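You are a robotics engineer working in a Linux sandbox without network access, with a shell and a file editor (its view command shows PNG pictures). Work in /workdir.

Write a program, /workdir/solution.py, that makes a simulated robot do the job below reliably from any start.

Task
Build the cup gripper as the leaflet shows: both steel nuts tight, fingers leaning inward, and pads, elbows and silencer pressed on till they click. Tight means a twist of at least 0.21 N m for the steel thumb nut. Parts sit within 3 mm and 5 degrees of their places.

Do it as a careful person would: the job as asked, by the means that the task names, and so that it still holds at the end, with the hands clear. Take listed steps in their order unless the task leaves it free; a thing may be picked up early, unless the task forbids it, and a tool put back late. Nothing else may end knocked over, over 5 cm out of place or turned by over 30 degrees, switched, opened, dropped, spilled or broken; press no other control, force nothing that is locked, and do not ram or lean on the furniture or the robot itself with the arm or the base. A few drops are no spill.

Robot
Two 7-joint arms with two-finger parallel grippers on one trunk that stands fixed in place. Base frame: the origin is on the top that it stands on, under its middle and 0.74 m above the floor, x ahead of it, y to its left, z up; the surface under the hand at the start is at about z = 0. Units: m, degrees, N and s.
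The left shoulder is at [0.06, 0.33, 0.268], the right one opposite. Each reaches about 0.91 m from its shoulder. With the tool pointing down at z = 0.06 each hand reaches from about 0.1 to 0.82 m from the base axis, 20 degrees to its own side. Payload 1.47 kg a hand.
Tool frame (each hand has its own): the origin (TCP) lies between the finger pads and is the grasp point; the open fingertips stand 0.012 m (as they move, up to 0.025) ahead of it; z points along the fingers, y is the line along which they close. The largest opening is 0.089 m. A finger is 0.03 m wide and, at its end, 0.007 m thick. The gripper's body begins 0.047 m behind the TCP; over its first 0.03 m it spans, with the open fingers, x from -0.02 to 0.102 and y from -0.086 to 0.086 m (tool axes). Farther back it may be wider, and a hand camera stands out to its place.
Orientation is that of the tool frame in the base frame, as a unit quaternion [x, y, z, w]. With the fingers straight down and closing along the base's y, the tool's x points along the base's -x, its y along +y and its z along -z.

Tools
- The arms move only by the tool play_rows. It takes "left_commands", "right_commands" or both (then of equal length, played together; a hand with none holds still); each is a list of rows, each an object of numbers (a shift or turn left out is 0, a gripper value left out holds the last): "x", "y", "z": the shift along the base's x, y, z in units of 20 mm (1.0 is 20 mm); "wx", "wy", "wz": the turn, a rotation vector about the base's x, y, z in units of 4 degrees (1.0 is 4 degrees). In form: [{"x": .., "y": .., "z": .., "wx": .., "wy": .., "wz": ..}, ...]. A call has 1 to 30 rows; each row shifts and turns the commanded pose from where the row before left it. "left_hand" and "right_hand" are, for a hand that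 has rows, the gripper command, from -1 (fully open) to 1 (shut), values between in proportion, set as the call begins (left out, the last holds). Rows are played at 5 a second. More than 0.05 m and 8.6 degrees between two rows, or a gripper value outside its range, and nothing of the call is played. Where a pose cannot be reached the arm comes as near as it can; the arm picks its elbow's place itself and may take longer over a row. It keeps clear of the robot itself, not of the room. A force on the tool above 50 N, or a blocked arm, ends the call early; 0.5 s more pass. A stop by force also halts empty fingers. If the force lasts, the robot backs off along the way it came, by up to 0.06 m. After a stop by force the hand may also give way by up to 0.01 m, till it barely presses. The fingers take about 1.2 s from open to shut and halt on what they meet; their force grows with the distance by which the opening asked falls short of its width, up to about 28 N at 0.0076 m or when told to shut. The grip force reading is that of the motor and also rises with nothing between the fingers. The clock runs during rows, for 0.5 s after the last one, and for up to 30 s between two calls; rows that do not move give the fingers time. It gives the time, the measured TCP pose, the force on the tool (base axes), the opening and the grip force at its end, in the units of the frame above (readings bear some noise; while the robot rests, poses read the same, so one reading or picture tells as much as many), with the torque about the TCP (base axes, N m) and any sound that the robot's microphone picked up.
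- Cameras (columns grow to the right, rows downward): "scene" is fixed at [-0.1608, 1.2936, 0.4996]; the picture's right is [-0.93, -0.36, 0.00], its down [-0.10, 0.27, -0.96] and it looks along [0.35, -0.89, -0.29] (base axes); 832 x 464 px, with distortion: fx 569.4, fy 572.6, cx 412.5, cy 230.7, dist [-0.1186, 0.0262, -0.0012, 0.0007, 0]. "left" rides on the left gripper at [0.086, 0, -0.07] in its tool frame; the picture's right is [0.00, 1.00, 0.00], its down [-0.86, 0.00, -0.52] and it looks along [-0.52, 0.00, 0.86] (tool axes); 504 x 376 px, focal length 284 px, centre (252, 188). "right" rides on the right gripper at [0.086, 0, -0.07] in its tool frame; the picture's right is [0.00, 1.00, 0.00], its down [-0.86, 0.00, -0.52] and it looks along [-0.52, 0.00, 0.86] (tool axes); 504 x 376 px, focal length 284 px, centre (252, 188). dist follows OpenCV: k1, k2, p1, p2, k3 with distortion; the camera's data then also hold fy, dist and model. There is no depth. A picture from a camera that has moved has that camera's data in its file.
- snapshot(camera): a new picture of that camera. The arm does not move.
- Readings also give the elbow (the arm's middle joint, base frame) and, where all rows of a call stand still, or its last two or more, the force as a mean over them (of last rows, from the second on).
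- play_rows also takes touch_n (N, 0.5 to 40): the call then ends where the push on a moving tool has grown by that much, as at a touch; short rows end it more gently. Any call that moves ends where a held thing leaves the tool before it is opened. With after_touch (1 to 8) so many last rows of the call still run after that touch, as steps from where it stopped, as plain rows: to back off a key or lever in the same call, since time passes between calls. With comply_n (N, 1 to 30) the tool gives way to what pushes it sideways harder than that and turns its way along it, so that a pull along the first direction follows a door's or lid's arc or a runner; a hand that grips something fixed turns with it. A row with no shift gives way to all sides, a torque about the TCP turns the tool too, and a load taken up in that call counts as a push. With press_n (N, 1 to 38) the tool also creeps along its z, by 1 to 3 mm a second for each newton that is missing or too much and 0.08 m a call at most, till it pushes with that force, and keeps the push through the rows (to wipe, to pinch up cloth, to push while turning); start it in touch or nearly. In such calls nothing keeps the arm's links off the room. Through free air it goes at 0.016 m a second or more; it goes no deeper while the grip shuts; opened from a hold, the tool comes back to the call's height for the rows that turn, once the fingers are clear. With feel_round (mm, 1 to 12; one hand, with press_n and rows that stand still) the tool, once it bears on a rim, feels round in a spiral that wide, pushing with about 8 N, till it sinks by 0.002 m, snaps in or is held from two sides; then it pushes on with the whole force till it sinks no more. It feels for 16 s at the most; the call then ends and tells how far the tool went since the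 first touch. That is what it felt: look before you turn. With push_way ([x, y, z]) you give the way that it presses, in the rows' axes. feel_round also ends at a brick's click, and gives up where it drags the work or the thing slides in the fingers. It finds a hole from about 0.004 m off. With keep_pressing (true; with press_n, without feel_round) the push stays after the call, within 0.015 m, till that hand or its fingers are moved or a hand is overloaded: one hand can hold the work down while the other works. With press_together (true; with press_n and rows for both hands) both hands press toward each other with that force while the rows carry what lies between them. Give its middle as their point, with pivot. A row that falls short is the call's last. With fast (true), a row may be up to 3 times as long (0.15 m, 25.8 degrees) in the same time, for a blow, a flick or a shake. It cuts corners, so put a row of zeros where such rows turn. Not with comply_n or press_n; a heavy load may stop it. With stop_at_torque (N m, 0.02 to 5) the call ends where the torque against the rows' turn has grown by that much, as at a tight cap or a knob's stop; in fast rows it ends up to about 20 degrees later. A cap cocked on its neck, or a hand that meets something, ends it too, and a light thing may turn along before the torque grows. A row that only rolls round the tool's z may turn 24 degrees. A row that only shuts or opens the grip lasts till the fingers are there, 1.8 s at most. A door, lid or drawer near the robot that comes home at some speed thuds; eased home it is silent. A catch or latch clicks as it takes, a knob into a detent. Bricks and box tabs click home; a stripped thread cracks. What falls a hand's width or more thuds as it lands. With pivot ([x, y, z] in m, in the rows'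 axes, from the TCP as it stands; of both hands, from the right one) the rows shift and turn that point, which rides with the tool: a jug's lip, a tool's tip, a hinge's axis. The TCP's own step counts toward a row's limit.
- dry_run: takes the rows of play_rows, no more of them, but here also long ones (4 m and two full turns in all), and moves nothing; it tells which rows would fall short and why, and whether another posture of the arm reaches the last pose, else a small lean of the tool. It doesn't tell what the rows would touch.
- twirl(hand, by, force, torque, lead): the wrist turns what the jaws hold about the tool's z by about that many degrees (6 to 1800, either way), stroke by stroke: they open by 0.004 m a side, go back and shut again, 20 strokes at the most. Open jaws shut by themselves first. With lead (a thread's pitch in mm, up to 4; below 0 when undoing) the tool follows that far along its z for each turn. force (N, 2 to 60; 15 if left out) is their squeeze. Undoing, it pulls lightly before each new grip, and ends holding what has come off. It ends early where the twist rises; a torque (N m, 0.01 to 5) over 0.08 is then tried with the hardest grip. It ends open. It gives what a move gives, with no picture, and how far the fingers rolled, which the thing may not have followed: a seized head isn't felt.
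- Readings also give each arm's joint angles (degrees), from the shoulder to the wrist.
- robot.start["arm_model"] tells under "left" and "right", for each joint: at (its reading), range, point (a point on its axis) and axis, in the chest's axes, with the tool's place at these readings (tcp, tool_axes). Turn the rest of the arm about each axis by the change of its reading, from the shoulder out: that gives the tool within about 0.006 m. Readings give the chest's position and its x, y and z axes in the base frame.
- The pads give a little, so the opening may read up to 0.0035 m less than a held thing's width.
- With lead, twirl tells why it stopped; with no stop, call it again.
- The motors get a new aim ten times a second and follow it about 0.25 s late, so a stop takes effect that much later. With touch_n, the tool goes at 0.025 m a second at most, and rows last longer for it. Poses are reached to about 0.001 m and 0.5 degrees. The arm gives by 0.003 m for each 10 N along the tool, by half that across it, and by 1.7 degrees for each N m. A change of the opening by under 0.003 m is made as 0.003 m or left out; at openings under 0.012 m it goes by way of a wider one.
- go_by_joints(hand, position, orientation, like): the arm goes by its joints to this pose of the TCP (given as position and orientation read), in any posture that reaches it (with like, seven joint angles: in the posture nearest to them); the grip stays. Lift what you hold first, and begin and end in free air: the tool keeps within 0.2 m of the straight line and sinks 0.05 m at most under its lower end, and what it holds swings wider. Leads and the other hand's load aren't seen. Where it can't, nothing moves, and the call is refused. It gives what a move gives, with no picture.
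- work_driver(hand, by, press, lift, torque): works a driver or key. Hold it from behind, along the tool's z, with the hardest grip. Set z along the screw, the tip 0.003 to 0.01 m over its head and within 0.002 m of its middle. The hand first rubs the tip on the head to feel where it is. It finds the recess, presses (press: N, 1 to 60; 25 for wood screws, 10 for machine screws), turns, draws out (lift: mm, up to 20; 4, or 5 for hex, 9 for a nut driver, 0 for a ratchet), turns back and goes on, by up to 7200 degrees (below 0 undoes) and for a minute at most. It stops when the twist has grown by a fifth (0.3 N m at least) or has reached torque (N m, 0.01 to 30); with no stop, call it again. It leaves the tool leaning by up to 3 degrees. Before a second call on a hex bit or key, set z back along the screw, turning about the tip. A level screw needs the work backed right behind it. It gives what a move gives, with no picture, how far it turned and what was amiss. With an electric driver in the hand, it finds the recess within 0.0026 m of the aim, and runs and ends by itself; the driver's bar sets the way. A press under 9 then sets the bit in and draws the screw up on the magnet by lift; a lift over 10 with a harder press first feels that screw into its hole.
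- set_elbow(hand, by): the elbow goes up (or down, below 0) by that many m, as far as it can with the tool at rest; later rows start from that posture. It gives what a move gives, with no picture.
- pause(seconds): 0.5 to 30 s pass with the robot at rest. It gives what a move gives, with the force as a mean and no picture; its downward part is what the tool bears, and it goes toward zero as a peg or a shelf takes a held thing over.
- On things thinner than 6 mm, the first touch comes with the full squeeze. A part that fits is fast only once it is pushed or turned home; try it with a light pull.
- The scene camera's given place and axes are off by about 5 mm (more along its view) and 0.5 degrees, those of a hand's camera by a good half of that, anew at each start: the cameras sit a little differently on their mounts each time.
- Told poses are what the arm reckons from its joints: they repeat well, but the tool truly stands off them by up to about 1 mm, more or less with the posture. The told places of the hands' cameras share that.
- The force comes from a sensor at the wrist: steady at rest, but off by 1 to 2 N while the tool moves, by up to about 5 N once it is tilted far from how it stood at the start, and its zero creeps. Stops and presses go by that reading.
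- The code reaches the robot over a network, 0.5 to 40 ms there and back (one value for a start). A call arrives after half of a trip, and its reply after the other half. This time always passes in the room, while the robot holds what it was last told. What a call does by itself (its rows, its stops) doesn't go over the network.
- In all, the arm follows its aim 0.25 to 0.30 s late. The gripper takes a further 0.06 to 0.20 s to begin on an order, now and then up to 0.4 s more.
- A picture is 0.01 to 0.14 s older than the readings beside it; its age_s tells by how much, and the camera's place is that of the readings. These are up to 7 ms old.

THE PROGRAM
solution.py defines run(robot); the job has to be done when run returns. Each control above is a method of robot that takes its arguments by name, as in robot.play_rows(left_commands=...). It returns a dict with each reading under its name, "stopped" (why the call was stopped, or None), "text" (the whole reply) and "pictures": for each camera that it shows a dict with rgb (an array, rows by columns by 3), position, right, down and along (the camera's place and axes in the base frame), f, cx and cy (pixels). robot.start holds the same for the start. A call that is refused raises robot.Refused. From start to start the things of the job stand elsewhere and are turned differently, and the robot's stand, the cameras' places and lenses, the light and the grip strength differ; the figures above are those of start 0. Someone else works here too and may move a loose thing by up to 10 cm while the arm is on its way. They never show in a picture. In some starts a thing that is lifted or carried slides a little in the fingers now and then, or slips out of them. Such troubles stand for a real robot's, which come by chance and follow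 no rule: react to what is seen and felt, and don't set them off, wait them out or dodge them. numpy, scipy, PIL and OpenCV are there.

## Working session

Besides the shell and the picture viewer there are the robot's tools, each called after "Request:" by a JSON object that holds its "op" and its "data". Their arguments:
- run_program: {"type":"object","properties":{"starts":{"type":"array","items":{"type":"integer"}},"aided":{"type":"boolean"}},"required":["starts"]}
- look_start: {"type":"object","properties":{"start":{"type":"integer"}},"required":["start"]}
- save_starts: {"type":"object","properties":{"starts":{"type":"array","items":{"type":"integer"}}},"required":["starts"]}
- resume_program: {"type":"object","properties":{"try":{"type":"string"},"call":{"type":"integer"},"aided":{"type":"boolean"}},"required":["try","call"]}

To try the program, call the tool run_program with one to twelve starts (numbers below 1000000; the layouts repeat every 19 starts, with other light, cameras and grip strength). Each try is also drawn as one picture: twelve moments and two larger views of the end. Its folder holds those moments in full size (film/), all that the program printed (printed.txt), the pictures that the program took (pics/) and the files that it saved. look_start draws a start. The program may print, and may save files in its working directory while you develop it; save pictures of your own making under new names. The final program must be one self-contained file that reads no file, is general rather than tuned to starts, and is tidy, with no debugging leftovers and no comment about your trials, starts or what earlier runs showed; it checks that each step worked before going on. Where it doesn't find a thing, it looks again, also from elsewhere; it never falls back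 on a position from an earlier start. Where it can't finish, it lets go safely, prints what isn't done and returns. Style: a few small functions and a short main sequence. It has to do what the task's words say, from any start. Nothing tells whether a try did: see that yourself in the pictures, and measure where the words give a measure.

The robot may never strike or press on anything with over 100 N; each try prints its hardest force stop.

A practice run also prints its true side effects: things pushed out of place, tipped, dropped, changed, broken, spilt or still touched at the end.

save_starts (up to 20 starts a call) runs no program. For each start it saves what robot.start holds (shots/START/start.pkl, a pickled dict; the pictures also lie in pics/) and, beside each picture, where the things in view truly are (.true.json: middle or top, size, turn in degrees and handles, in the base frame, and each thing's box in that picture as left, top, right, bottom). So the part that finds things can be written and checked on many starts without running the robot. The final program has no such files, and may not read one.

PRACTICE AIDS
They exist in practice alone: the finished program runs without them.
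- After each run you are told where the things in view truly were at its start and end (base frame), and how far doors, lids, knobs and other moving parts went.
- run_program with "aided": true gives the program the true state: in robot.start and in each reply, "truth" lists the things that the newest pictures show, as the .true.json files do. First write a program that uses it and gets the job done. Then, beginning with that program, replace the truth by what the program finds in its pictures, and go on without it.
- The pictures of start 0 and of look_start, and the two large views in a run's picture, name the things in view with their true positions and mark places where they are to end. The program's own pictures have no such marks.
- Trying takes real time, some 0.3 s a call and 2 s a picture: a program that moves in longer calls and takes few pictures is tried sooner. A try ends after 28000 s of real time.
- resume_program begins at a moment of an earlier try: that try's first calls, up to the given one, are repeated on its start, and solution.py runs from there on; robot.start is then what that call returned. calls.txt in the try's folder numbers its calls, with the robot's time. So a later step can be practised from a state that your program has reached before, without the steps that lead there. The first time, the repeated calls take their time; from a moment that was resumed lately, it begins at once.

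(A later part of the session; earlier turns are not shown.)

View /workdir/m1.png

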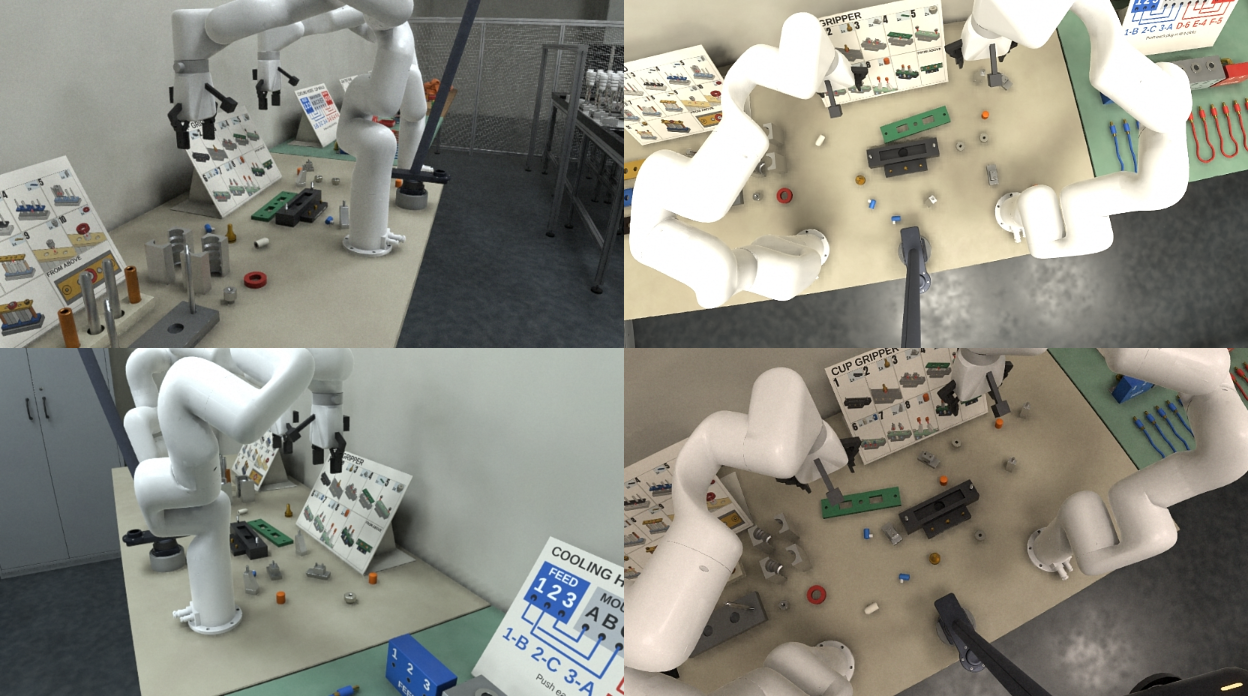

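```bash
cd /workdir && cat build.sh && wc -l src/*.py
```

```text
#!/bin/sh
# ./build.sh dev [extra] -> with instrumentation
cd /workdir; cat src/*.py > solution.py; [ "$1" = dev ] && cat dev/debug.py >> solution.py; [ -n "$2" ] && cat dev/$2.py >> solution.py; python -m py_compile solution.py; wc -l solution.py
  182 src/a_geometry.py
  173 src/b_parts.py
  389 src/c_vision.py
  183 src/d_motion.py
  153 src/e_bench.py
  178 src/f_plan.py
  263 src/g_job.py
 1521 total
```

```bash
cd /workdir && cat src/a_geometry.py src/b_parts.py src/c_vision.py
```

```text
"""Builds the cup gripper with two arms, guided by the hand cameras and the wrist force."""
import itertools
import re
from contextlib import suppress
from dataclasses import dataclass
from functools import cache, cached_property

import cv2
import numpy as np
from scipy.ndimage import maximum_filter1d
from scipy.spatial import ConvexHull
from scipy.spatial.transform import Rotation

MM = 0.001
X, Y, Z = np.eye(3)


class Trouble(Exception):
    """A step did not work out."""


# ---------------------------------------------------------------- geometry

def unit(v):
    return v / (np.linalg.norm(v, axis=-1, keepdims=True) + 1e-12)


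def frame(position=(0, 0, 0), turn=(0, 0, 0)):
    """A 4x4 pose from a position and a rotation vector in degrees."""
    pose = np.eye(4)
    pose[:3, :3] = cv2.Rodrigues(np.radians(np.array(turn, float)))[0]
    pose[:3, 3] = position
    return pose


def spin(degrees, axis=Z):
    return frame(turn=degrees * np.asarray(axis))


def shifted(pose, shift):
    return frame(shift) @ pose


def apply(pose, points):
    return np.asarray(points) @ pose[:3, :3].T + pose[:3, 3]


def turn_between(a, b):
    """The rotation vector (degrees, base axes) that takes pose a to pose b."""
    return Rotation.from_matrix(b[:3, :3] @ a[:3, :3].T).as_rotvec(degrees=True)


def apart(a, b):
    """The level distance between two poses."""
    return np.linalg.norm((a - b)[:2, 3])


def close(a, b):
    """Whether two poses stand over the same spot, turned much alike."""
    return np.linalg.norm(a - b) < 0.4 and apart(a, b) < 0.03


def heading(v):
    return np.degrees(np.arctan2(v[1], v[0]))


def wrap(degrees):
    return (degrees + 180) % 360 - 180


inv = np.linalg.inv
DOWN = spin(180, Y)


def spokes_round(axis, count):
    angle = 2 * np.pi * np.arange(count)[:, None] / count
    first = unit(np.cross(Y, axis))
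    return np.cos(angle) * first + np.sin(angle) * np.cross(axis, first)


class Shape:
    """A union of convex solids with the edges that show in pictures; drawn in mm, kept in m."""

    def __init__(self, step=2.0):
        self.step = step
        self.hulls = []
        self.solids = []                  # half spaces, one array per solid
        self.edges = np.zeros((0, 6))     # point, tangent
        self.rings = np.zeros((0, 8))     # centre, axis, radius, slope of round faces

    def solid(self, points):
        self.hulls.append(ConvexHull(np.asarray(points, float) * MM))
        self.solids.append(np.unique(self.hulls[-1].equations.round(7), axis=0))
        return self

    def shares(self, length):
        count = max(1, round(length / self.step))
        return (np.arange(count)[:, None] + 0.5) / count

    def line(self, *points):
        for a, b in itertools.pairwise(np.array(points, float)):
            along = a + self.shares(np.linalg.norm(b - a)) * (b - a)
            self.edges = np.r_[self.edges, np.c_[along * MM, np.tile(unit(b - a), (len(along), 1))]]
        return self

    def rectangle(self, xs, ys, z):
        return self.line(*[(xs[i], ys[j], z) for i, j in ((0, 0), (1, 0), (1, 1), (0, 1), (0, 0))])

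    def prism(self, outline, ys):
        """An outline in x and z, drawn out along y."""
        near, far = ([(x, y, z) for x, z in outline] for y in ys)
        for a, b in zip(near, far):
            self.line(a, b)
        return self.line(*near, near[0]).line(*far, far[0]).solid(near + far)

    def box(self, xs, ys, zs):
        return self.prism([(xs[0], zs[0]), (xs[1], zs[0]), (xs[1], zs[1]), (xs[0], zs[1])], ys)

    def circle(self, centre, radius, axis=Z):
        spokes = spokes_round(axis, max(8, round(2 * np.pi * radius / self.step)))
        self.edges = np.r_[self.edges, np.c_[(centre + radius * spokes) * MM, np.cross(axis, spokes)]]
        return self

    def turned(self, profile, rims=(), foot=(0, 0, 0), axis=Z):
        """A round body from (radius, height) pairs; rims lists those that are sharp edges."""
        for (r0, h0), (r1, h1) in itertools.pairwise(profile):
            if h1 > h0:
                self.solid(np.concatenate([foot + h * axis + r * spokes_round(axis, 16)
                                           for r, h in ((r0, h0), (r1, h1))]))
                for t in self.shares(np.hypot(r1 - r0, h1 - h0))[:, 0]:
                    centre, radius = foot + (h0 + t * (h1 - h0)) * axis, r0 + t * (r1 - r0)
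                    self.rings = np.r_[self.rings, [[*centre * MM, *axis, radius * MM, (r1 - r0) / (h1 - h0)]]]
        for radius, height in (profile[i] for i in rims):
            self.circle(foot + height * axis, radius, axis)
        return self

    @cached_property
    def corners(self):
        return np.concatenate([hull.points for hull in self.hulls])

    @cached_property
    def middle(self):
        return (self.corners.min(0) + self.corners.max(0)) / 2

    @cached_property
    def radius(self):
        return np.linalg.norm(self.corners - self.middle, axis=1).max()

    @cached_property
    def cloud(self):
        """Points all over the surface, about 6 mm apart."""
        found = []
        for a, b, c in np.concatenate([hull.points[hull.simplices] for hull in self.hulls]):
            count = int(np.linalg.norm([a - b, b - c, c - a], axis=1).max() / (6 * MM)) + 1
            i, j = np.array(np.tril_indices(count + 1))[..., None] / count
            found.append(a + i * (b - a) + j * (c - b))
        found = np.concatenate([self.corners, *found])
        return found[np.unique((found / (5 * MM)).round(), axis=0, return_index=True)[1]]

    def contour(self, eye):
        """Points and tangents of the edges and outlines that can be seen from eye."""
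        centre, axis, radius, slope = np.split(self.rings, [3, 6, 7], axis=1)
        height = ((eye - centre) * axis).sum(1, keepdims=True)
        side = eye - centre - height * axis
        cos = (radius + slope * height) / (np.linalg.norm(side, axis=1, keepdims=True) + 1e-9)
        found = [self.edges]
        for sin in np.sqrt(np.maximum(1 - cos ** 2, 0)) * np.array([1, -1])[:, None, None]:
            spoke = cos * unit(side) + sin * np.cross(axis, unit(side))
            found.append(np.c_[centre + radius * spoke, unit(axis + slope * spoke)][abs(cos[:, 0]) < 0.97])
        found = np.concatenate(found)
        found = found[self.entry(eye, found[:, :3], -0.25 * MM) == 1]
        return found[:, :3], found[:, 3:]

    def entry(self, starts, ends, grow=0.0):
        """The share of each line from start to end that lies before the shape; 1 where it is not met."""
        first = np.ones(len(ends))
        for planes in self.solids:
            rate = (ends - starts) @ planes[:, :3].T + 1e-12
            cut = (grow - starts @ planes[:, :3].T - planes[:, 3]) / rate
            enter, leave = np.where(rate < 0, cut, 0).max(1), np.where(rate > 0, cut, 1).min(1)
            first = np.where(enter < np.minimum(leave, first), enter, first)
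        return first


# ---------------------------------------------------------------- the parts and the robot's hand

def both(half):
    return -half, half


def housing_shape():
    shape = Shape(4).box(both(28), both(113), (0, 35)).box((-66, -28), both(68), (0, 15))
    shape.rectangle(both(15.1), both(73.4), 35)
    for y in (-100, 100):
        shape.turned([(4.2, 46), (4.2, 62), (3.2, 63)], [2], (0, y, 0))
    for y, radius in ((-48, 2.8), (0, 4.2), (48, 2.8)):
        shape.turned([(radius, 15), (radius, 25), (radius - 1, 26.5)], [0, 2], (-50, y, 0))
    return shape


def cover_shape():
    shape = Shape(4).box(both(28), both(113), (0.9, 11))
    for z, side in itertools.product((0.9, 11), (-1, 1)):
        shape.rectangle(both(11.4), (side * 25.2, side * 62.9), z).circle((0, side * 100, z), 4)
    return shape.circle((0, 0, 11), 6).circle((0, 0, 0.9), 6)


def jaw_shape():
    shape = Shape().prism([(-27.5, 0), (25.8, 0), (35.5, 11), (-27.5, 11)], both(15))
    shape.box(both(14.7), both(10.6), (11, 29))
    for x in (-9, 9):
        shape.turned([(2.8, 29), (2.8, 39.5), (1.8, 40.5)], [0, 2], (x, 0, 0))
    return shape


def finger_shape():
    outline = [(-15, 0), (15, 0), (15, 12), (18.1, 50), (18.1, 57.5), (2.3, 57.5), (2.3, 50), (-15, 12)]
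    shape = Shape()
    for y in both(10.9):
        shape.line(*[(x, y, z) for x, z in outline + outline[:1]])
    for x, z in (outline[i] for i in (0, 1, 4, 5, 7)):
        shape.line((x, -10.9, z), (x, 10.9, z))
    for slab in ((0, 1, 2, 7), (2, 3, 6, 7), (3, 4, 5, 6)):
        shape.solid([(outline[i][0], y, outline[i][1]) for i in slab for y in both(10.9)])
    return shape.turned([(3.8, 57.5), (3.8, 74.7), (2.8, 75.7)], [0, 2], (10.2, 0, 0))


def piston_shape():
    return Shape().turned([(14.5, 0), (14.5, 13), (12, 13), (5.5, 27), (5.5, 46), (4.5, 47)], [0, 1, 5])


def nut_shape():
    shape = Shape().turned([(10, 0), (10, 8), (14.7, 8), (14.7, 20.5)], [0, 2, 3])
    return shape.circle((0, 0, 20.5), 4.2).circle((0, 0, 0), 4.2)


def silencer_shape():
    return Shape().turned([(10, 0), (10, 29.5), (7, 36)], [0, 2]).circle((0, 0, 0), 4.8)


def pad_shape():
    return Shape().turned([(10.2, 0), (10.2, 24)], [0, 1]).circle((0, 0, 0), 4.8).circle((0, 0, 0), 3.7)


def elbow_shape():
    shape = Shape(1.5).turned([(7.7, 0), (7.7, 23.5), (6.6, 26.5), (4, 28.3)], [0, 2]).circle((0, 0, 0), 3.1)
    seam = [(np.sqrt(7.7 ** 2 - y ** 2), y, 19.9 + z) for _, y, z in 5 * spokes_round(X, 20)]
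    return shape.line(*seam, seam[0]).turned([(5, 6), (5, 15.7)], [1], (0, 0, 19.9), X)


def leaflet_shape():
    face = [(-96.3, -210, 4.7), (52.3, -210, 262), (52.3, 210, 262), (-96.3, 210, 4.7)]
    side = [(-96.3, 0), (-96.3, 4.7), (52.3, 262), (97, 0)]
    return Shape(12).line(*face, face[0]).solid([(x, y, z) for x, z in side for y in both(210)])


def stand_shape():
    """The robot's own feet: the camera mast on its bracket, and the two arms up to their shoulders."""
    shape = Shape(50).turned([(48, 0), (48, 90)]).box((-110, 73), both(29), (85, 110)).box((-150, 18), both(18), (110, 700))
    for y in both(330):
        shape.turned([(64, 0), (64, 12), (50, 12), (50, 170), (65, 180), (65, 330)], foot=(60, y, 0))
        shape.box((-60, 60), (y - 25, y + 25), (0, 70))
    return shape


@dataclass
class Grip:
    across: np.ndarray     # the line along which the fingers close
    point: tuple           # where they meet, in mm
    depth: float           # how far the fingertips reach past that point, in mm
    width: float           # in mm


@dataclass(eq=False)
class Kind:
    name: str
    shape: Shape
    count: int
    colour: tuple          # brightness, redness and greenness beside the bench's
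    sweep: int             # the range of turns about its z that has to be searched; 0 if it is round
    downs: tuple = (-Z,)   # its directions that point down as it is laid out
    tumbles: tuple = ()    # those that may point down after a fall
    grips: tuple = ()      # the best first

    def likeness(self, colours):
        """From 0 to 1, how well the colours agree with its own."""
        tolerance = np.array([0.6, 0.15 + 0.3 * abs(self.colour[1]), 0.15])
        return np.exp(-(((colours - np.array(self.colour)) / tolerance) ** 2).sum(-1))

    def rest(self, down):
        """The pose at rest on the bench, with its middle over the origin."""
        turn = Rotation.align_vectors([-Z], [unit(np.array(down, float))])[0]
        pose = frame(turn=turn.as_rotvec(degrees=True))
        x, y, _ = apply(pose, self.shape.middle)
        return shifted(pose, (-x, -y, -apply(pose, self.shape.corners)[:, 2].min()))

    def alike(self, pose):
        """The poses that cannot be told from this one, turned about the vertical."""
        return [pose @ spin(yaw) for yaw in range(0, 360, self.sweep or 15)] if abs(pose[2, 2]) > 0.95 else [pose]


STEEL = (-0.1, -0.08, -0.02)
STAND = Kind('stand', stand_shape(), 1, STEEL, 360)
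HOUSING = Kind('housing', housing_shape(), 1, (-1.05, -0.18, -0.05), 360)
BENCH_EDGE = Kind('edge', Shape(20).line((0, -900, 0), (0, 900, 0)).solid(np.r_[np.eye(3), -np.eye(3)]), 1, STEEL, 0)
LEAFLET = Kind('leaflet', leaflet_shape(), 2, (0.2, -0.09, -0.03), 30)
COVER = Kind('cover', cover_shape(), 1, (-0.55, -0.36, 0.36), 180, grips=[Grip(X, (0, 0, 6), 3.5, 56)])
PISTON = Kind('piston', piston_shape(), 1, (-0.8, 1.35, 0.41), 0, tumbles=((1, 0, 0.27),), grips=[Grip(Y, (0, 0, 41), 8, 12)])
JAW = Kind('jaw', jaw_shape(), 2, STEEL, 360, tumbles=((0, 1, 0.24), (0, -1, 0.24), (-1, 0, 0.54), (1, 0, 0.83)),
           grips=[Grip(Y, (0, 0, 22), 7, 22), Grip(X, (0, 0, 35), 20, 30), Grip(Y, (0, 0, 16), 12, 30)])
NUT = Kind('nut', nut_shape(), 2, STEEL, 0, tumbles=(Z, X, (1, 0, -0.59)),
           grips=[Grip(Y, (0, 0, 23), 13, 30), Grip(Y, (2, 0, 13), 6, 30)])
SILENCER = Kind('silencer', silencer_shape(), 1, (0.25, -0.06, -0.01), 0, downs=(X,), tumbles=(-Z, Z),
                grips=[Grip(Y, (0, 0, 22), 8, 20), Grip(Y, (8, 0, 14), 10, 20)])
ELBOW = Kind('elbow', elbow_shape(), 2, (-0.33, -1.1, -0.03), 360, downs=((0.19, 1, 0), (0.19, -1, 0)),
             tumbles=(-Z, Z, -X), grips=[Grip(Y, (0, 0, 22), 14, 16), Grip(X, (4, 0, 19.5), 11.5, 25),
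                                         Grip(Z, (0, 0, 14), 8, 28), Grip(Y, (10, 0, 17), 9, 16)])
FINGER = Kind('finger', finger_shape(), 2, STEEL, 360, tumbles=(Y, -Y, (1, 0, -0.06), (-1, 0, 0.34)),
              grips=[Grip(Y, (6, 0, 46), 8, 22), Grip(X, (9.7, 0, 54), 4, 17), Grip(X, (0, 0, 4), 8, 30)])
PAD = Kind('pad', pad_shape(), 2, (-0.5, 1.42, 0.1), 0, tumbles=(X, Z),
           grips=[Grip(Y, (0, 0, 24), 16, 22), Grip(Y, (7, 0, 12), 10, 22)])


def fingertip(opening):
    """How far the fingertips stand ahead of the TCP; the fingers swing on links."""
    return np.sqrt(0.055 ** 2 - (opening / 2 - 0.009) ** 2) - 0.030


def finger_outline(gap):
    """The lines where the open fingers stand out against the bench, in the tool frame."""
    tip, shape = fingertip(gap * MM) / MM, Shape(0.7)
    for side in (-1, 1):
        for line in (((15, 7.7, -13), (15, 7.7, -2.5)), ((15, 2.7, -1.4), (15, 6.8, -1.4)), ((9, 13.1, -12), (9, 13.1, -30)),
                     ((-12, 0, -1.8), (12, 0, -1.8)), ((-14, 0, -4), (-14, 0, -30))):
            shape.line(*[(x, side * (gap / 2 + y), tip + z) for x, y, z in line])
    return shape.solid(np.r_[np.eye(3), -np.eye(3)])


@cache
def hand_shape(gap):
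    """The hand with its fingers gap mm apart, its camera and the wrist, in the tool frame."""
    tip, shape = fingertip(gap * MM) / MM, Shape(50)
    for side in (-1, 1):
        for half, outline in ((15, [(0, 0), (7.5, 0), (7.5, -38), (0, -38)]),
                              (9, [(2, -9), (13, -9), (13, -40), (2, -40)]),
                              (13, [(3, -38), (15, -38), (46, -62 - gap / 6), (40 - gap / 2, -110), (8 - gap / 2, -80)])):
            shape.solid([(x, side * (gap / 2 + y), tip + z) for x in both(half) for y, z in outline])
    shape.prism([(-20, -44), (33, -44), (38, -90), (38, -150), (-38, -150), (-38, -90)], both(52))
    shape.box((-57, -30), both(18), (-115, -80))
< truncated lines 350-478 >
        across, along = np.linalg.norm(gx * nx + gy * ny, axis=2), np.linalg.norm(gx * ny - gy * nx, axis=2)
        before, here, after = across[:, :-2], across[:, 1:-1], across[:, 2:]
        peak = (here > before) & (here >= after) & (here > 1.5 * along[:, 1:-1])
        best = np.arange(len(pixels)), (peak * here ** 0.3 * np.exp(-(steps[1:-1] / reach) ** 2)).argmax(1)
        before, here, after, peak = before[best], here[best], after[best], peak[best]
        offset = peak * (steps[1:-1][best[1]] + (before - after) / (4 * (before - 2 * here + after) - 1e-9))
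        return offset, peak * here ** 2 / (here ** 2 + 0.007 ** 2) / (1 + (2 * offset / reach) ** 2) ** 2

    def match(self, thing, shifts, step, others=()):
        """The length of the thing's outline that the picture bears out, for each of its shifts."""
        points, _, normals = self.outline(thing, others)
        local = apply(inv(self.camera), points)
        scale = self.scale(thing.middle)
        pixels = self.pixels((local[:, None] + shifts @ self.camera[:3, :3]).astype('float32'))
        u, v = (np.clip(pixels[..., i] + 0.5, 0, self.size[i] - 1).astype('int32') for i in (0, 1))
        bins = (np.arctan2(normals[:, 1], normals[:, 0]) / np.pi * BINS).round().astype('int32') % BINS
        found = self.evidence(int(np.clip(0.5 * step * scale, 1, 8)))[bins[:, None], v, u]
        return np.linalg.norm(normals, axis=1) / (100 * scale) @ found

    @cached_property
    def ridges(self):
        """For each direction, how clearly an edge runs through each pixel, from 0 to 100."""
        gx, gy = np.float32(self.slopes) / FINE
        cos, sin = (gx * gx - gy * gy).sum(2), (2 * gx * gy).sum(2)
        strength = np.hypot(cos, sin) ** 0.5
        strength = np.maximum(strength - blur(strength, 2), 0) ** 2
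        clear, angle = strength / (strength + 0.005 ** 2) * self.free, np.arctan2(sin, cos) / 2
        return [np.uint8(100 * clear * np.cos(angle - k * np.pi / BINS) ** 16 + 0.5) for k in range(BINS)]

    def evidence(self, spread):
        """The ridges, spread by some pixels, less what any outline would find nearby."""
        if spread not in self.spreads:
            wide = np.array([cv2.dilate(ridge, disc(spread)) for ridge in self.ridges])
            chance = np.uint8(cv2.blur(wide.mean(0), (41, 41)) + 15.5)
            self.spreads[spread] = np.int8(wide * self.free) - np.int8(chance * self.free)
        return self.spreads[spread]


def moved(pose, twist, pivot):
    """The pose after a small shift (mm) and turn (degrees) about the pivot, both in the base axes."""
    return frame(pivot + twist[:3] * MM, twist[3:]) @ shifted(pose, -pivot)


ON_BENCH = (10, 10, 0.7, 0.2, 0.2, 10)     # how far a pose may be off: mm along and degrees about x, y, z
ARM_PLAY = (0.3, 0.3, 0.3, 0.05, 0.05, 0.05)


def refine(slack, views, reaches=(4, 3, 2, 2, 1.5), others=()):
    """Fits outlines to edges. slack maps each thing to move, and each arm whose camera mount is to be
    corrected, to how far it may be off. Each thing's score becomes the share of its outline found."""
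    things = [key for key in slack if isinstance(key, Thing)]
    slack = {**slack, **{view: ARM_PLAY for view in views}}
    slots = {key: np.arange(6 * i, 6 * i + 6) for i, key in enumerate(slack)}
    prior, total = np.concatenate(list(slack.values())) ** -2.0, np.zeros(6 * len(slack))
    told = [view.tool for view in views]
    for reach in reaches:
        matrix, vector = np.diag(prior), -prior * total
        for thing in things:
            found = seen = 1e-9
            for view in views:
                points, pixels, normals = view.outline(thing, [*things, *others])
                keep = view.shows(points)
                if not keep.any():
                    continue
                points, length, normals = points[keep], np.linalg.norm(normals[keep], axis=1), unit(normals[keep])
                offset, trust = view.edge_offsets(pixels[keep], normals, reach)
                found, seen = found + length @ trust, seen + length.sum()
                pull = np.stack([((view.project(points + 0.01 * MM * axis) - pixels[keep]) * normals).sum(1) * 100
                                 for axis in (X, Y, Z)], axis=1)
                rate = lambda pivot: np.c_[pull, np.radians(np.cross((points - pivot) / MM, pull))]
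                rates = {thing: rate(thing.middle), view: -rate(view.tool[:3, 3])}
                if view.arm in slack:
                    rates[view.arm] = rates[view] @ np.kron(np.eye(2), view.tool[:3, :3])
                slot, rates = np.concatenate([slots[key] for key in rates]), np.hstack(list(rates.values()))
                weighted = rates.T * trust * np.minimum(length, 6) / (4 * reach)
                matrix[np.ix_(slot, slot)] += weighted @ rates
                vector[slot] += weighted @ offset
            thing.score = found / seen
        change = np.linalg.solve(matrix, vector)
        total += change
        for key, slot in slots.items():
            if isinstance(key, Thing):
                key.pose = moved(key.pose, change[slot], key.middle)
            elif isinstance(key, View):
                key.tool = moved(key.tool, change[slot], key.tool[:3, 3])
            else:
                key.mount = moved(key.mount, change[slot], np.zeros(3))
    for view, tool in zip(views, told):
        view.tool = tool


def hidden(eye, points, things):
    """Which points lie behind one of the things."""
    behind, rays = np.zeros(len(points), bool), unit(points - eye)
    for thing in things:
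        if len(rays) and np.linalg.norm(np.cross(rays, thing.middle - eye), axis=1).min() < thing.kind.shape.radius:
            back = inv(thing.pose)
            behind |= thing.kind.shape.entry(apply(back, eye), apply(back, points), -0.4 * MM) < 1
    return behind


def lattice(*spans, step):
    return np.stack(np.meshgrid(*(np.arange(-span, span + step / 2, step) for span in spans)), -1).reshape(-1, 3)


def aim_at_fingers(views):
    """Shifts the camera mount of the views' arm so that its own fingers show where they are."""
    view = View(views[0].arm, dict(views[0].picture, rgb=np.median([each.picture['rgb'] for each in views], axis=0)))
    view.free = np.ones_like(view.free)
    fingers = Thing(Kind('fingers', finger_outline(view.gap), 1, STEEL, 360), view.tool)
    shifts = lattice(0.01, 0.01, 0.01, step=MM)
    fingers.pose = shifted(fingers.pose, shifts[view.match(fingers, shifts, MM).argmax()])
    refine({fingers: (5, 5, 5, 0.01, 0.01, 0.01)}, [view])
    view.arm.mount = inv(fingers.pose) @ view.camera


def search(kind, downs, spot, span, views):
    """The best fit of a thing of that kind at rest on the bench within span of the spot."""
    step = np.clip(kind.shape.radius / 24, 2.5 * MM, 10 * MM)
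    turn, shifts, tries = np.degrees(1.5 * step / kind.shape.radius), lattice(span, span, 0, step=step), []
    for down in downs:
        sweep = kind.sweep or (360 if any(down[:2]) else 1)
        for yaw in np.arange(-sweep / 2, sweep / 2, turn):
            thing = Thing(kind, frame((*spot[:2], 0), yaw * Z) @ kind.rest(down))
            matches = sum(view.match(thing, shifts, step) for view in views)
            tries.append(Thing(kind, shifted(thing.pose, shifts[matches.argmax()]), matches.max()))
    finalists = []
    for thing in sorted(tries, key=lambda thing: -thing.score):
        if len(finalists) < 4 and all(np.linalg.norm(turn_between(thing.pose, other.pose)) > 2.5 * turn
                                      for other in finalists):
            finalists.append(thing)
    for thing in finalists:
        scale = max(view.scale(thing.middle) for view in views)
        refine({thing: ON_BENCH}, views, np.geomspace(max(1.5 * step * scale, 3), 1.5, 5))
    return max(finalists, key=lambda thing: support(thing, views))


def support(thing, views, others=()):
    """The length of the thing's outline that the pictures bear out, less what chance would give."""
    return sum(view.match(thing, np.zeros((1, 3)), 0, others)[0] for view in views)


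def credit(thing, views, shade=0):
    """How well the pictures bear the thing out in outline and colour: 0.25 or more where it is there."""
    shape = thing.kind.shape
    points = apply(thing.pose, 0.7 * shape.cloud + 0.3 * shape.middle)
    colours = np.concatenate([view.at(view.colour, points)[view.shows(points)] for view in views], dtype=float)
    if len(colours) < len(points) / 2:
        return 0
    colours[:, 0] = np.minimum(colours[:, 0] + shade, thing.kind.colour[0])     # glare may make it any brighter
    return thing.score * min(1, 2 * np.quantile(thing.kind.likeness(colours), 0.7))


def best_views(views, spot, count=5):
    """Those of the views that show the spot from nearest."""
    around = spot + lattice(0.02, 0.02, 0, step=0.02)
    showing = [view for view in views if view.shows(around).mean() > 0.6]
    return sorted(showing, key=lambda view: -view.scale(spot))[:count]


# ---------------------------------------------------------------- the bench from above

CELL = 2 * MM
CELLS = np.moveaxis(np.mgrid[-100:426, -500:500, :1], 0, -1)[:, :, 0] * CELL
COARSE = CELLS[::2, ::2]


def cell_of(points):
    index = ((points[..., :2] - CELLS[0, 0, :2]) / CELL + 0.5).astype(int)
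    return np.clip(index[..., 0], 0, CELLS.shape[0] - 1), np.clip(index[..., 1], 0, CELLS.shape[1] - 1)


def heights(things):
    """How high the things stand over each cell."""
    tops = np.zeros(CELLS.shape[:2], 'float32')
    for thing in things:
        if thing.drawn is None or not np.array_equal(thing.drawn[0], thing.pose):
            i, j = cell_of(apply(thing.pose, thing.kind.shape.corners))
            patch = np.s_[i.min():i.max() + 1, j.min():j.max() + 1]
            floor, back = CELLS[patch].reshape(-1, 3), inv(thing.pose)
            top = 1 - thing.kind.shape.entry(apply(back, floor + Z), apply(back, floor))
            thing.drawn = thing.pose, patch, top.reshape(tops[patch].shape)
        _, patch, top = thing.drawn
        tops[patch] = np.maximum(tops[patch], top)
    return tops


def agreed(views, images, points, share):
    """For each point, the value that this share of the pictures showing it stay under; 0 if under two do."""
    stack = np.float32([np.where(view.shows(points), view.at(image, points), np.inf) for view, image in zip(views, images)])
    count = np.isfinite(stack).sum(0)
    rank = ((count - 0.5) * share).astype(int)
    return np.where(count >= 2, np.take_along_axis(np.sort(stack, axis=0), rank[None], 0)[0], 0)


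class Plan:
    """What a set of pictures shows on the bench: where it is not bare, and in which colours."""

    def __init__(self, views):
        self.views, self.edges = views, [np.float16(blur(np.max(view.ridges, 0), 4) / 100) for view in views]
        self.busy = np.minimum(agreed(views, self.edges, COARSE + 0.012 * Z, 0.3) / 0.1, 1) ** 2
        self.colour = np.dstack([agreed(views, [view.colour[..., i] for view in views], COARSE + 0.012 * Z, 0.5)
                                 for i in range(3)])

    def unexplained(self, known, margin):
        return self.busy * (cv2.dilate(heights(known), disc(round(margin / CELL)))[::2, ::2] == 0)

    def spots(self, kind, known):
        """Where a thing of that kind may be, the likeliest first: in a patch of its size and colour near the housing."""
        alike, size = self.unexplained(known, 0.012) * kind.likeness(self.colour), kind.shape.radius / (2 * CELL)
        if kind.shape.radius > 0.1:
            level = blur(kind.likeness(self.colour) * cv2.dilate(self.unexplained(known, 0.012), disc(8)), size / 3)
        else:
            _, labels, stats, _ = cv2.connectedComponentsWithStats((alike > 0.15).astype('uint8'))
            area = cv2.dilate(np.where(labels, stats[labels, cv2.CC_STAT_AREA], 0).astype('float32'), disc(4))
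            level = blur(alike, 3) / (1 + (area / (12 * size ** 2)) ** 2)
        for housing in of_kind(known, HOUSING):
            level *= np.exp(-(np.linalg.norm(COARSE - housing.middle, axis=2) / 0.55) ** 4)
        peaks = (level == cv2.dilate(level, disc(round(size / 2) + 4))) & (level > 0.03)
        return COARSE[peaks][np.argsort(-level[peaks])] + 0.012 * Z

    def clutter(self, known):
        """How high the things stand that are not known."""
        edges = [np.where(view.covered(known), np.inf, image) for view, image in zip(self.views, self.edges)]
        alive = (self.unexplained(known, 0.02) > 0.5) & (agreed(self.views, edges, COARSE + 0.012 * Z, 0.3) > 0.07)
        alive = cv2.morphologyEx(alive.astype('uint8'), cv2.MORPH_OPEN, disc(2)) > 0
        tops = np.zeros(alive.shape, 'float32')
        for z in (0.03, 0.05, 0.075, 0.1, 0.13, 0.17, 0.28):
            tops[alive] = z
            near = cv2.dilate(alive.astype('uint8'), disc(1)) > 0
            alive[near] = agreed(self.views, edges, COARSE[near] + z * Z, 0.2) > 0.07
        tops = cv2.morphologyEx(tops, cv2.MORPH_CLOSE, disc(5))
        return np.kron(tops, np.ones((2, 2), 'float32'))


def discover(kinds, plan, known, fallen):
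    """Adds to the known things the missing ones of these kinds, which look much alike."""
    for spot in plan.spots(kinds[0], known)[:2 * sum(kind.count for kind in kinds) + 3]:
        missing = [kind for kind in kinds if len(of_kind(known, kind)) < kind.count]
        views = best_views(plan.views, spot)
        if missing and len(views) > 1 and not cv2.dilate(heights(known), disc(4))[cell_of(spot)]:
            span = max(0.04 if fallen else 0.0225, 0.4 * kinds[0].shape.radius)
            fits = [search(kind, kind.downs + kind.tumbles * fallen, spot, span, views) for kind in missing]
            best = max(fits, key=lambda thing: support(thing, views))
            if credit(best, views) > 0.28 and all(np.linalg.norm(best.middle - thing.middle) > 0.015 for thing in known):
                known.append(best)


def discover_leaflets(views):
    """The leaflets that stand along the back of the bench, facing the robot."""
    fits, found = [], []
    for spot in np.array([0.6, 0, 0.1]) + np.outer((-0.45, 0, 0.45), Y):
        near = [view for view in views if view.scale(spot) > 450]
        fits += [search(LEAFLET, LEAFLET.downs, spot, 0.24, near)] if near else []
    for fit in sorted(fits, key=lambda fit: -fit.score):
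        if credit(fit, views) > 0.6 and all(np.linalg.norm(fit.middle - other.middle) > 0.35 for other in found):
            found.append(fit)
    return found


def discover_wall(views, things):
    """How far ahead the bench ends at the wall; where that does not show, how far the things on it reach."""
    known = max((apply(thing.pose, thing.kind.shape.corners)[:, 0].max() for thing in things))
    shifts = np.outer(np.arange(0, 0.4, 0.004), X)
    matches = sum(view.match(Thing(BENCH_EDGE, frame(known * X)), shifts, 0.004) for view in views)
    return known + shifts[matches.argmax(), 0] * (matches.max() > 0.15)
```

```bash
cd /workdir && tail -n 12 src/b_parts.py; sed -n 1,128p src/c_vision.py
```

```text
        for half, outline in ((15, [(0, 0), (7.5, 0), (7.5, -38), (0, -38)]),
                              (9, [(2, -9), (13, -9), (13, -40), (2, -40)]),
                              (13, [(3, -38), (15, -38), (46, -62 - gap / 6), (40 - gap / 2, -110), (8 - gap / 2, -80)])):
            shape.solid([(x, side * (gap / 2 + y), tip + z) for x in both(half) for y, z in outline])
    shape.prism([(-20, -44), (33, -44), (38, -90), (38, -150), (-38, -150), (-38, -90)], both(52))
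    shape.box((-57, -30), both(18), (-115, -80))
    shape.prism([(70, -80), (102, -60), (114, -80), (82, -102)], both(24))
    shape.prism([(30, -150), (30, -125), (82, -85), (95, -95)], both(15))
    return shape.turned([(42, -200), (42, -150)])


WRIST = Shape().turned([(35, -305), (62, -275), (62, -220), (35, -190)]).cloud[::5]


# ---------------------------------------------------------------- seeing

BENCH_POINTS = np.mgrid[0:0.5:0.008, -0.9:0.9:0.008, :1].reshape(3, -1).T
BENCH_COLOUR = -0.6, 0.2, 0.02
BINS = 8                   # directions of edges
FINE = 16384               # slopes are kept as whole numbers of 1 / FINE, and ridges as hundredths, to save memory


@dataclass(eq=False)
class Thing:
    kind: Kind
    pose: np.ndarray
    score: float = 0.0
    stops: tuple = ()      # where it has been set down on its way
    drawn: tuple = None    # its heights over the bench, kept while it stays

    @property
    def middle(self):
        return apply(self.pose, self.kind.shape.middle)


def of_kind(things, kind):
    return [thing for thing in things if thing.kind is kind]


def blur(image, sigma):
    return cv2.GaussianBlur(image.astype('float32'), (0, 0), sigma)


def disc(radius):
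    return cv2.getStructuringElement(cv2.MORPH_ELLIPSE, (2 * radius + 1,) * 2)


class View:
    """A picture of a hand camera, prepared for matching outlines."""

    def __init__(self, arm, picture):
        self.arm, self.tool, self.gap = arm, arm.pose, round(arm.opening / MM)
        self.focal, self.centre = picture['f'], np.array([picture['cx'], picture['cy']]) - 0.5
        self.picture, self.size, self.spreads = picture, np.array(picture['rgb'].shape[1::-1]), {}

    @property
    def rgb(self):
        return blur(self.picture['rgb'], 0.7) / 255

    @property
    def camera(self):
        return self.tool @ self.arm.mount

    def pixels(self, local):
        return local[..., :2] / np.maximum(local[..., 2:], 0.01) * self.focal + self.centre

    def project(self, points):
        return self.pixels(apply(inv(self.camera), points))

    def scale(self, point):
        return self.focal / max(np.linalg.norm(point - self.camera[:3, 3]), 0.05)

    def at(self, image, points):
        """The image's values where the points show; at its border for points beyond."""
        u, v = np.moveaxis(np.clip(self.project(points) + 0.5, 0, self.size - 1).astype(int), -1, 0)
        return image[v, u]

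    def shows(self, points):
        return self.at(self.free, points) > 0

    @cached_property
    def free(self):
        """1 where the picture is neither covered by the hand nor near its border."""
        free = np.zeros(self.size[::-1], 'uint8')
        free[3:-3, 3:-3] = 1
        for hull in hand_shape(self.gap).hulls[:7]:
            self.fill(free, apply(self.tool, hull.points), 0)
        return cv2.erode(free, disc(3))

    def fill(self, mask, corners, value):
        if (apply(inv(self.camera), corners)[:, 2] > 0).any():
            cv2.fillConvexPoly(mask, cv2.convexHull(self.project(corners).round().astype('int32')), value)

    def covered(self, things):
        """Which pixels show one of the things, or lie close beside one."""
        mask = np.zeros_like(self.free)
        for thing in things:
            for hull in thing.kind.shape.hulls:
                self.fill(mask, apply(thing.pose, hull.points), 1)
        return cv2.dilate(mask, disc(9)) > 0

    @cached_property
    def colour(self):
        """Log brightness, redness and greenness of each pixel beside those of the bench."""
        colour = np.log(self.rgb + 0.02) @ np.array([[1 / 3, 1 / 3, 1 / 3], [1, 0, -1], [-0.5, 1, -0.5]]).T
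        samples = np.r_[self.at(colour, BENCH_POINTS)[self.shows(BENCH_POINTS)], [BENCH_COLOUR]]
        bench = np.median(samples, axis=0)
        for scale in (2, 1, 1):
            weight = np.exp(-(((samples - bench) / (0.3, 0.05, 0.03) / scale) ** 2).sum(1)) + 1e-12
            bench = weight @ samples / weight.sum()
        return (colour - bench).astype('float16')

    @cached_property
    def slopes(self):
        mix = np.array([[1, 1, 1], [4.5, 0, -4.5], [-2.25, 4.5, -2.25]], 'float32') / 3
        rgb = self.rgb
        channels = np.sqrt(rgb * 0.65 / np.quantile(rgb[::4, ::4], 0.8).item()) @ mix.T
        return [cv2.Sobel(channels, cv2.CV_32F, *order, scale=FINE / 8).round().astype('int16') for order in ((1, 0), (0, 1))]

    def outline(self, thing, others=()):
        """The thing's contour where the others do not hide it: points, their pixels and normals there."""
        points, tangents = thing.kind.shape.contour(apply(inv(thing.pose), self.camera[:3, 3]))
        seen = ~hidden(self.camera[:3, 3], apply(thing.pose, points), set(others) - {thing})
        points, tangents = points[seen], tangents[seen]
        points, ahead = apply(thing.pose, points), apply(thing.pose, points + 0.1 * MM * tangents)
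        pixels = self.project(points)
        along = (self.project(ahead) - pixels) / (0.1 * MM) * thing.kind.shape.step * MM
        return points, pixels, along[:, ::-1] * (-1, 1)

    def edge_offsets(self, pixels, normals, reach):
        """How far along each normal the picture has an edge, and how far to trust it."""
        steps = np.arange(-reach - 1, reach + 1.1, 0.5)
        probes = np.float32(pixels[:, None] + steps[:, None] * normals[:, None])
        gx, gy = (cv2.remap(slope, probes, None, cv2.INTER_CUBIC) / FINE for slope in self.slopes)
        nx, ny = normals.T[..., None, None]
        across, along = np.linalg.norm(gx * nx + gy * ny, axis=2), np.linalg.norm(gx * ny - gy * nx, axis=2)
        before, here, after = across[:, :-2], across[:, 1:-1], across[:, 2:]
        peak = (here > before) & (here >= after) & (here > 1.5 * along[:, 1:-1])
        best = np.arange(len(pixels)), (peak * here ** 0.3 * np.exp(-(steps[1:-1] / reach) ** 2)).argmax(1)
        before, here, after, peak = before[best], here[best], after[best], peak[best]
```

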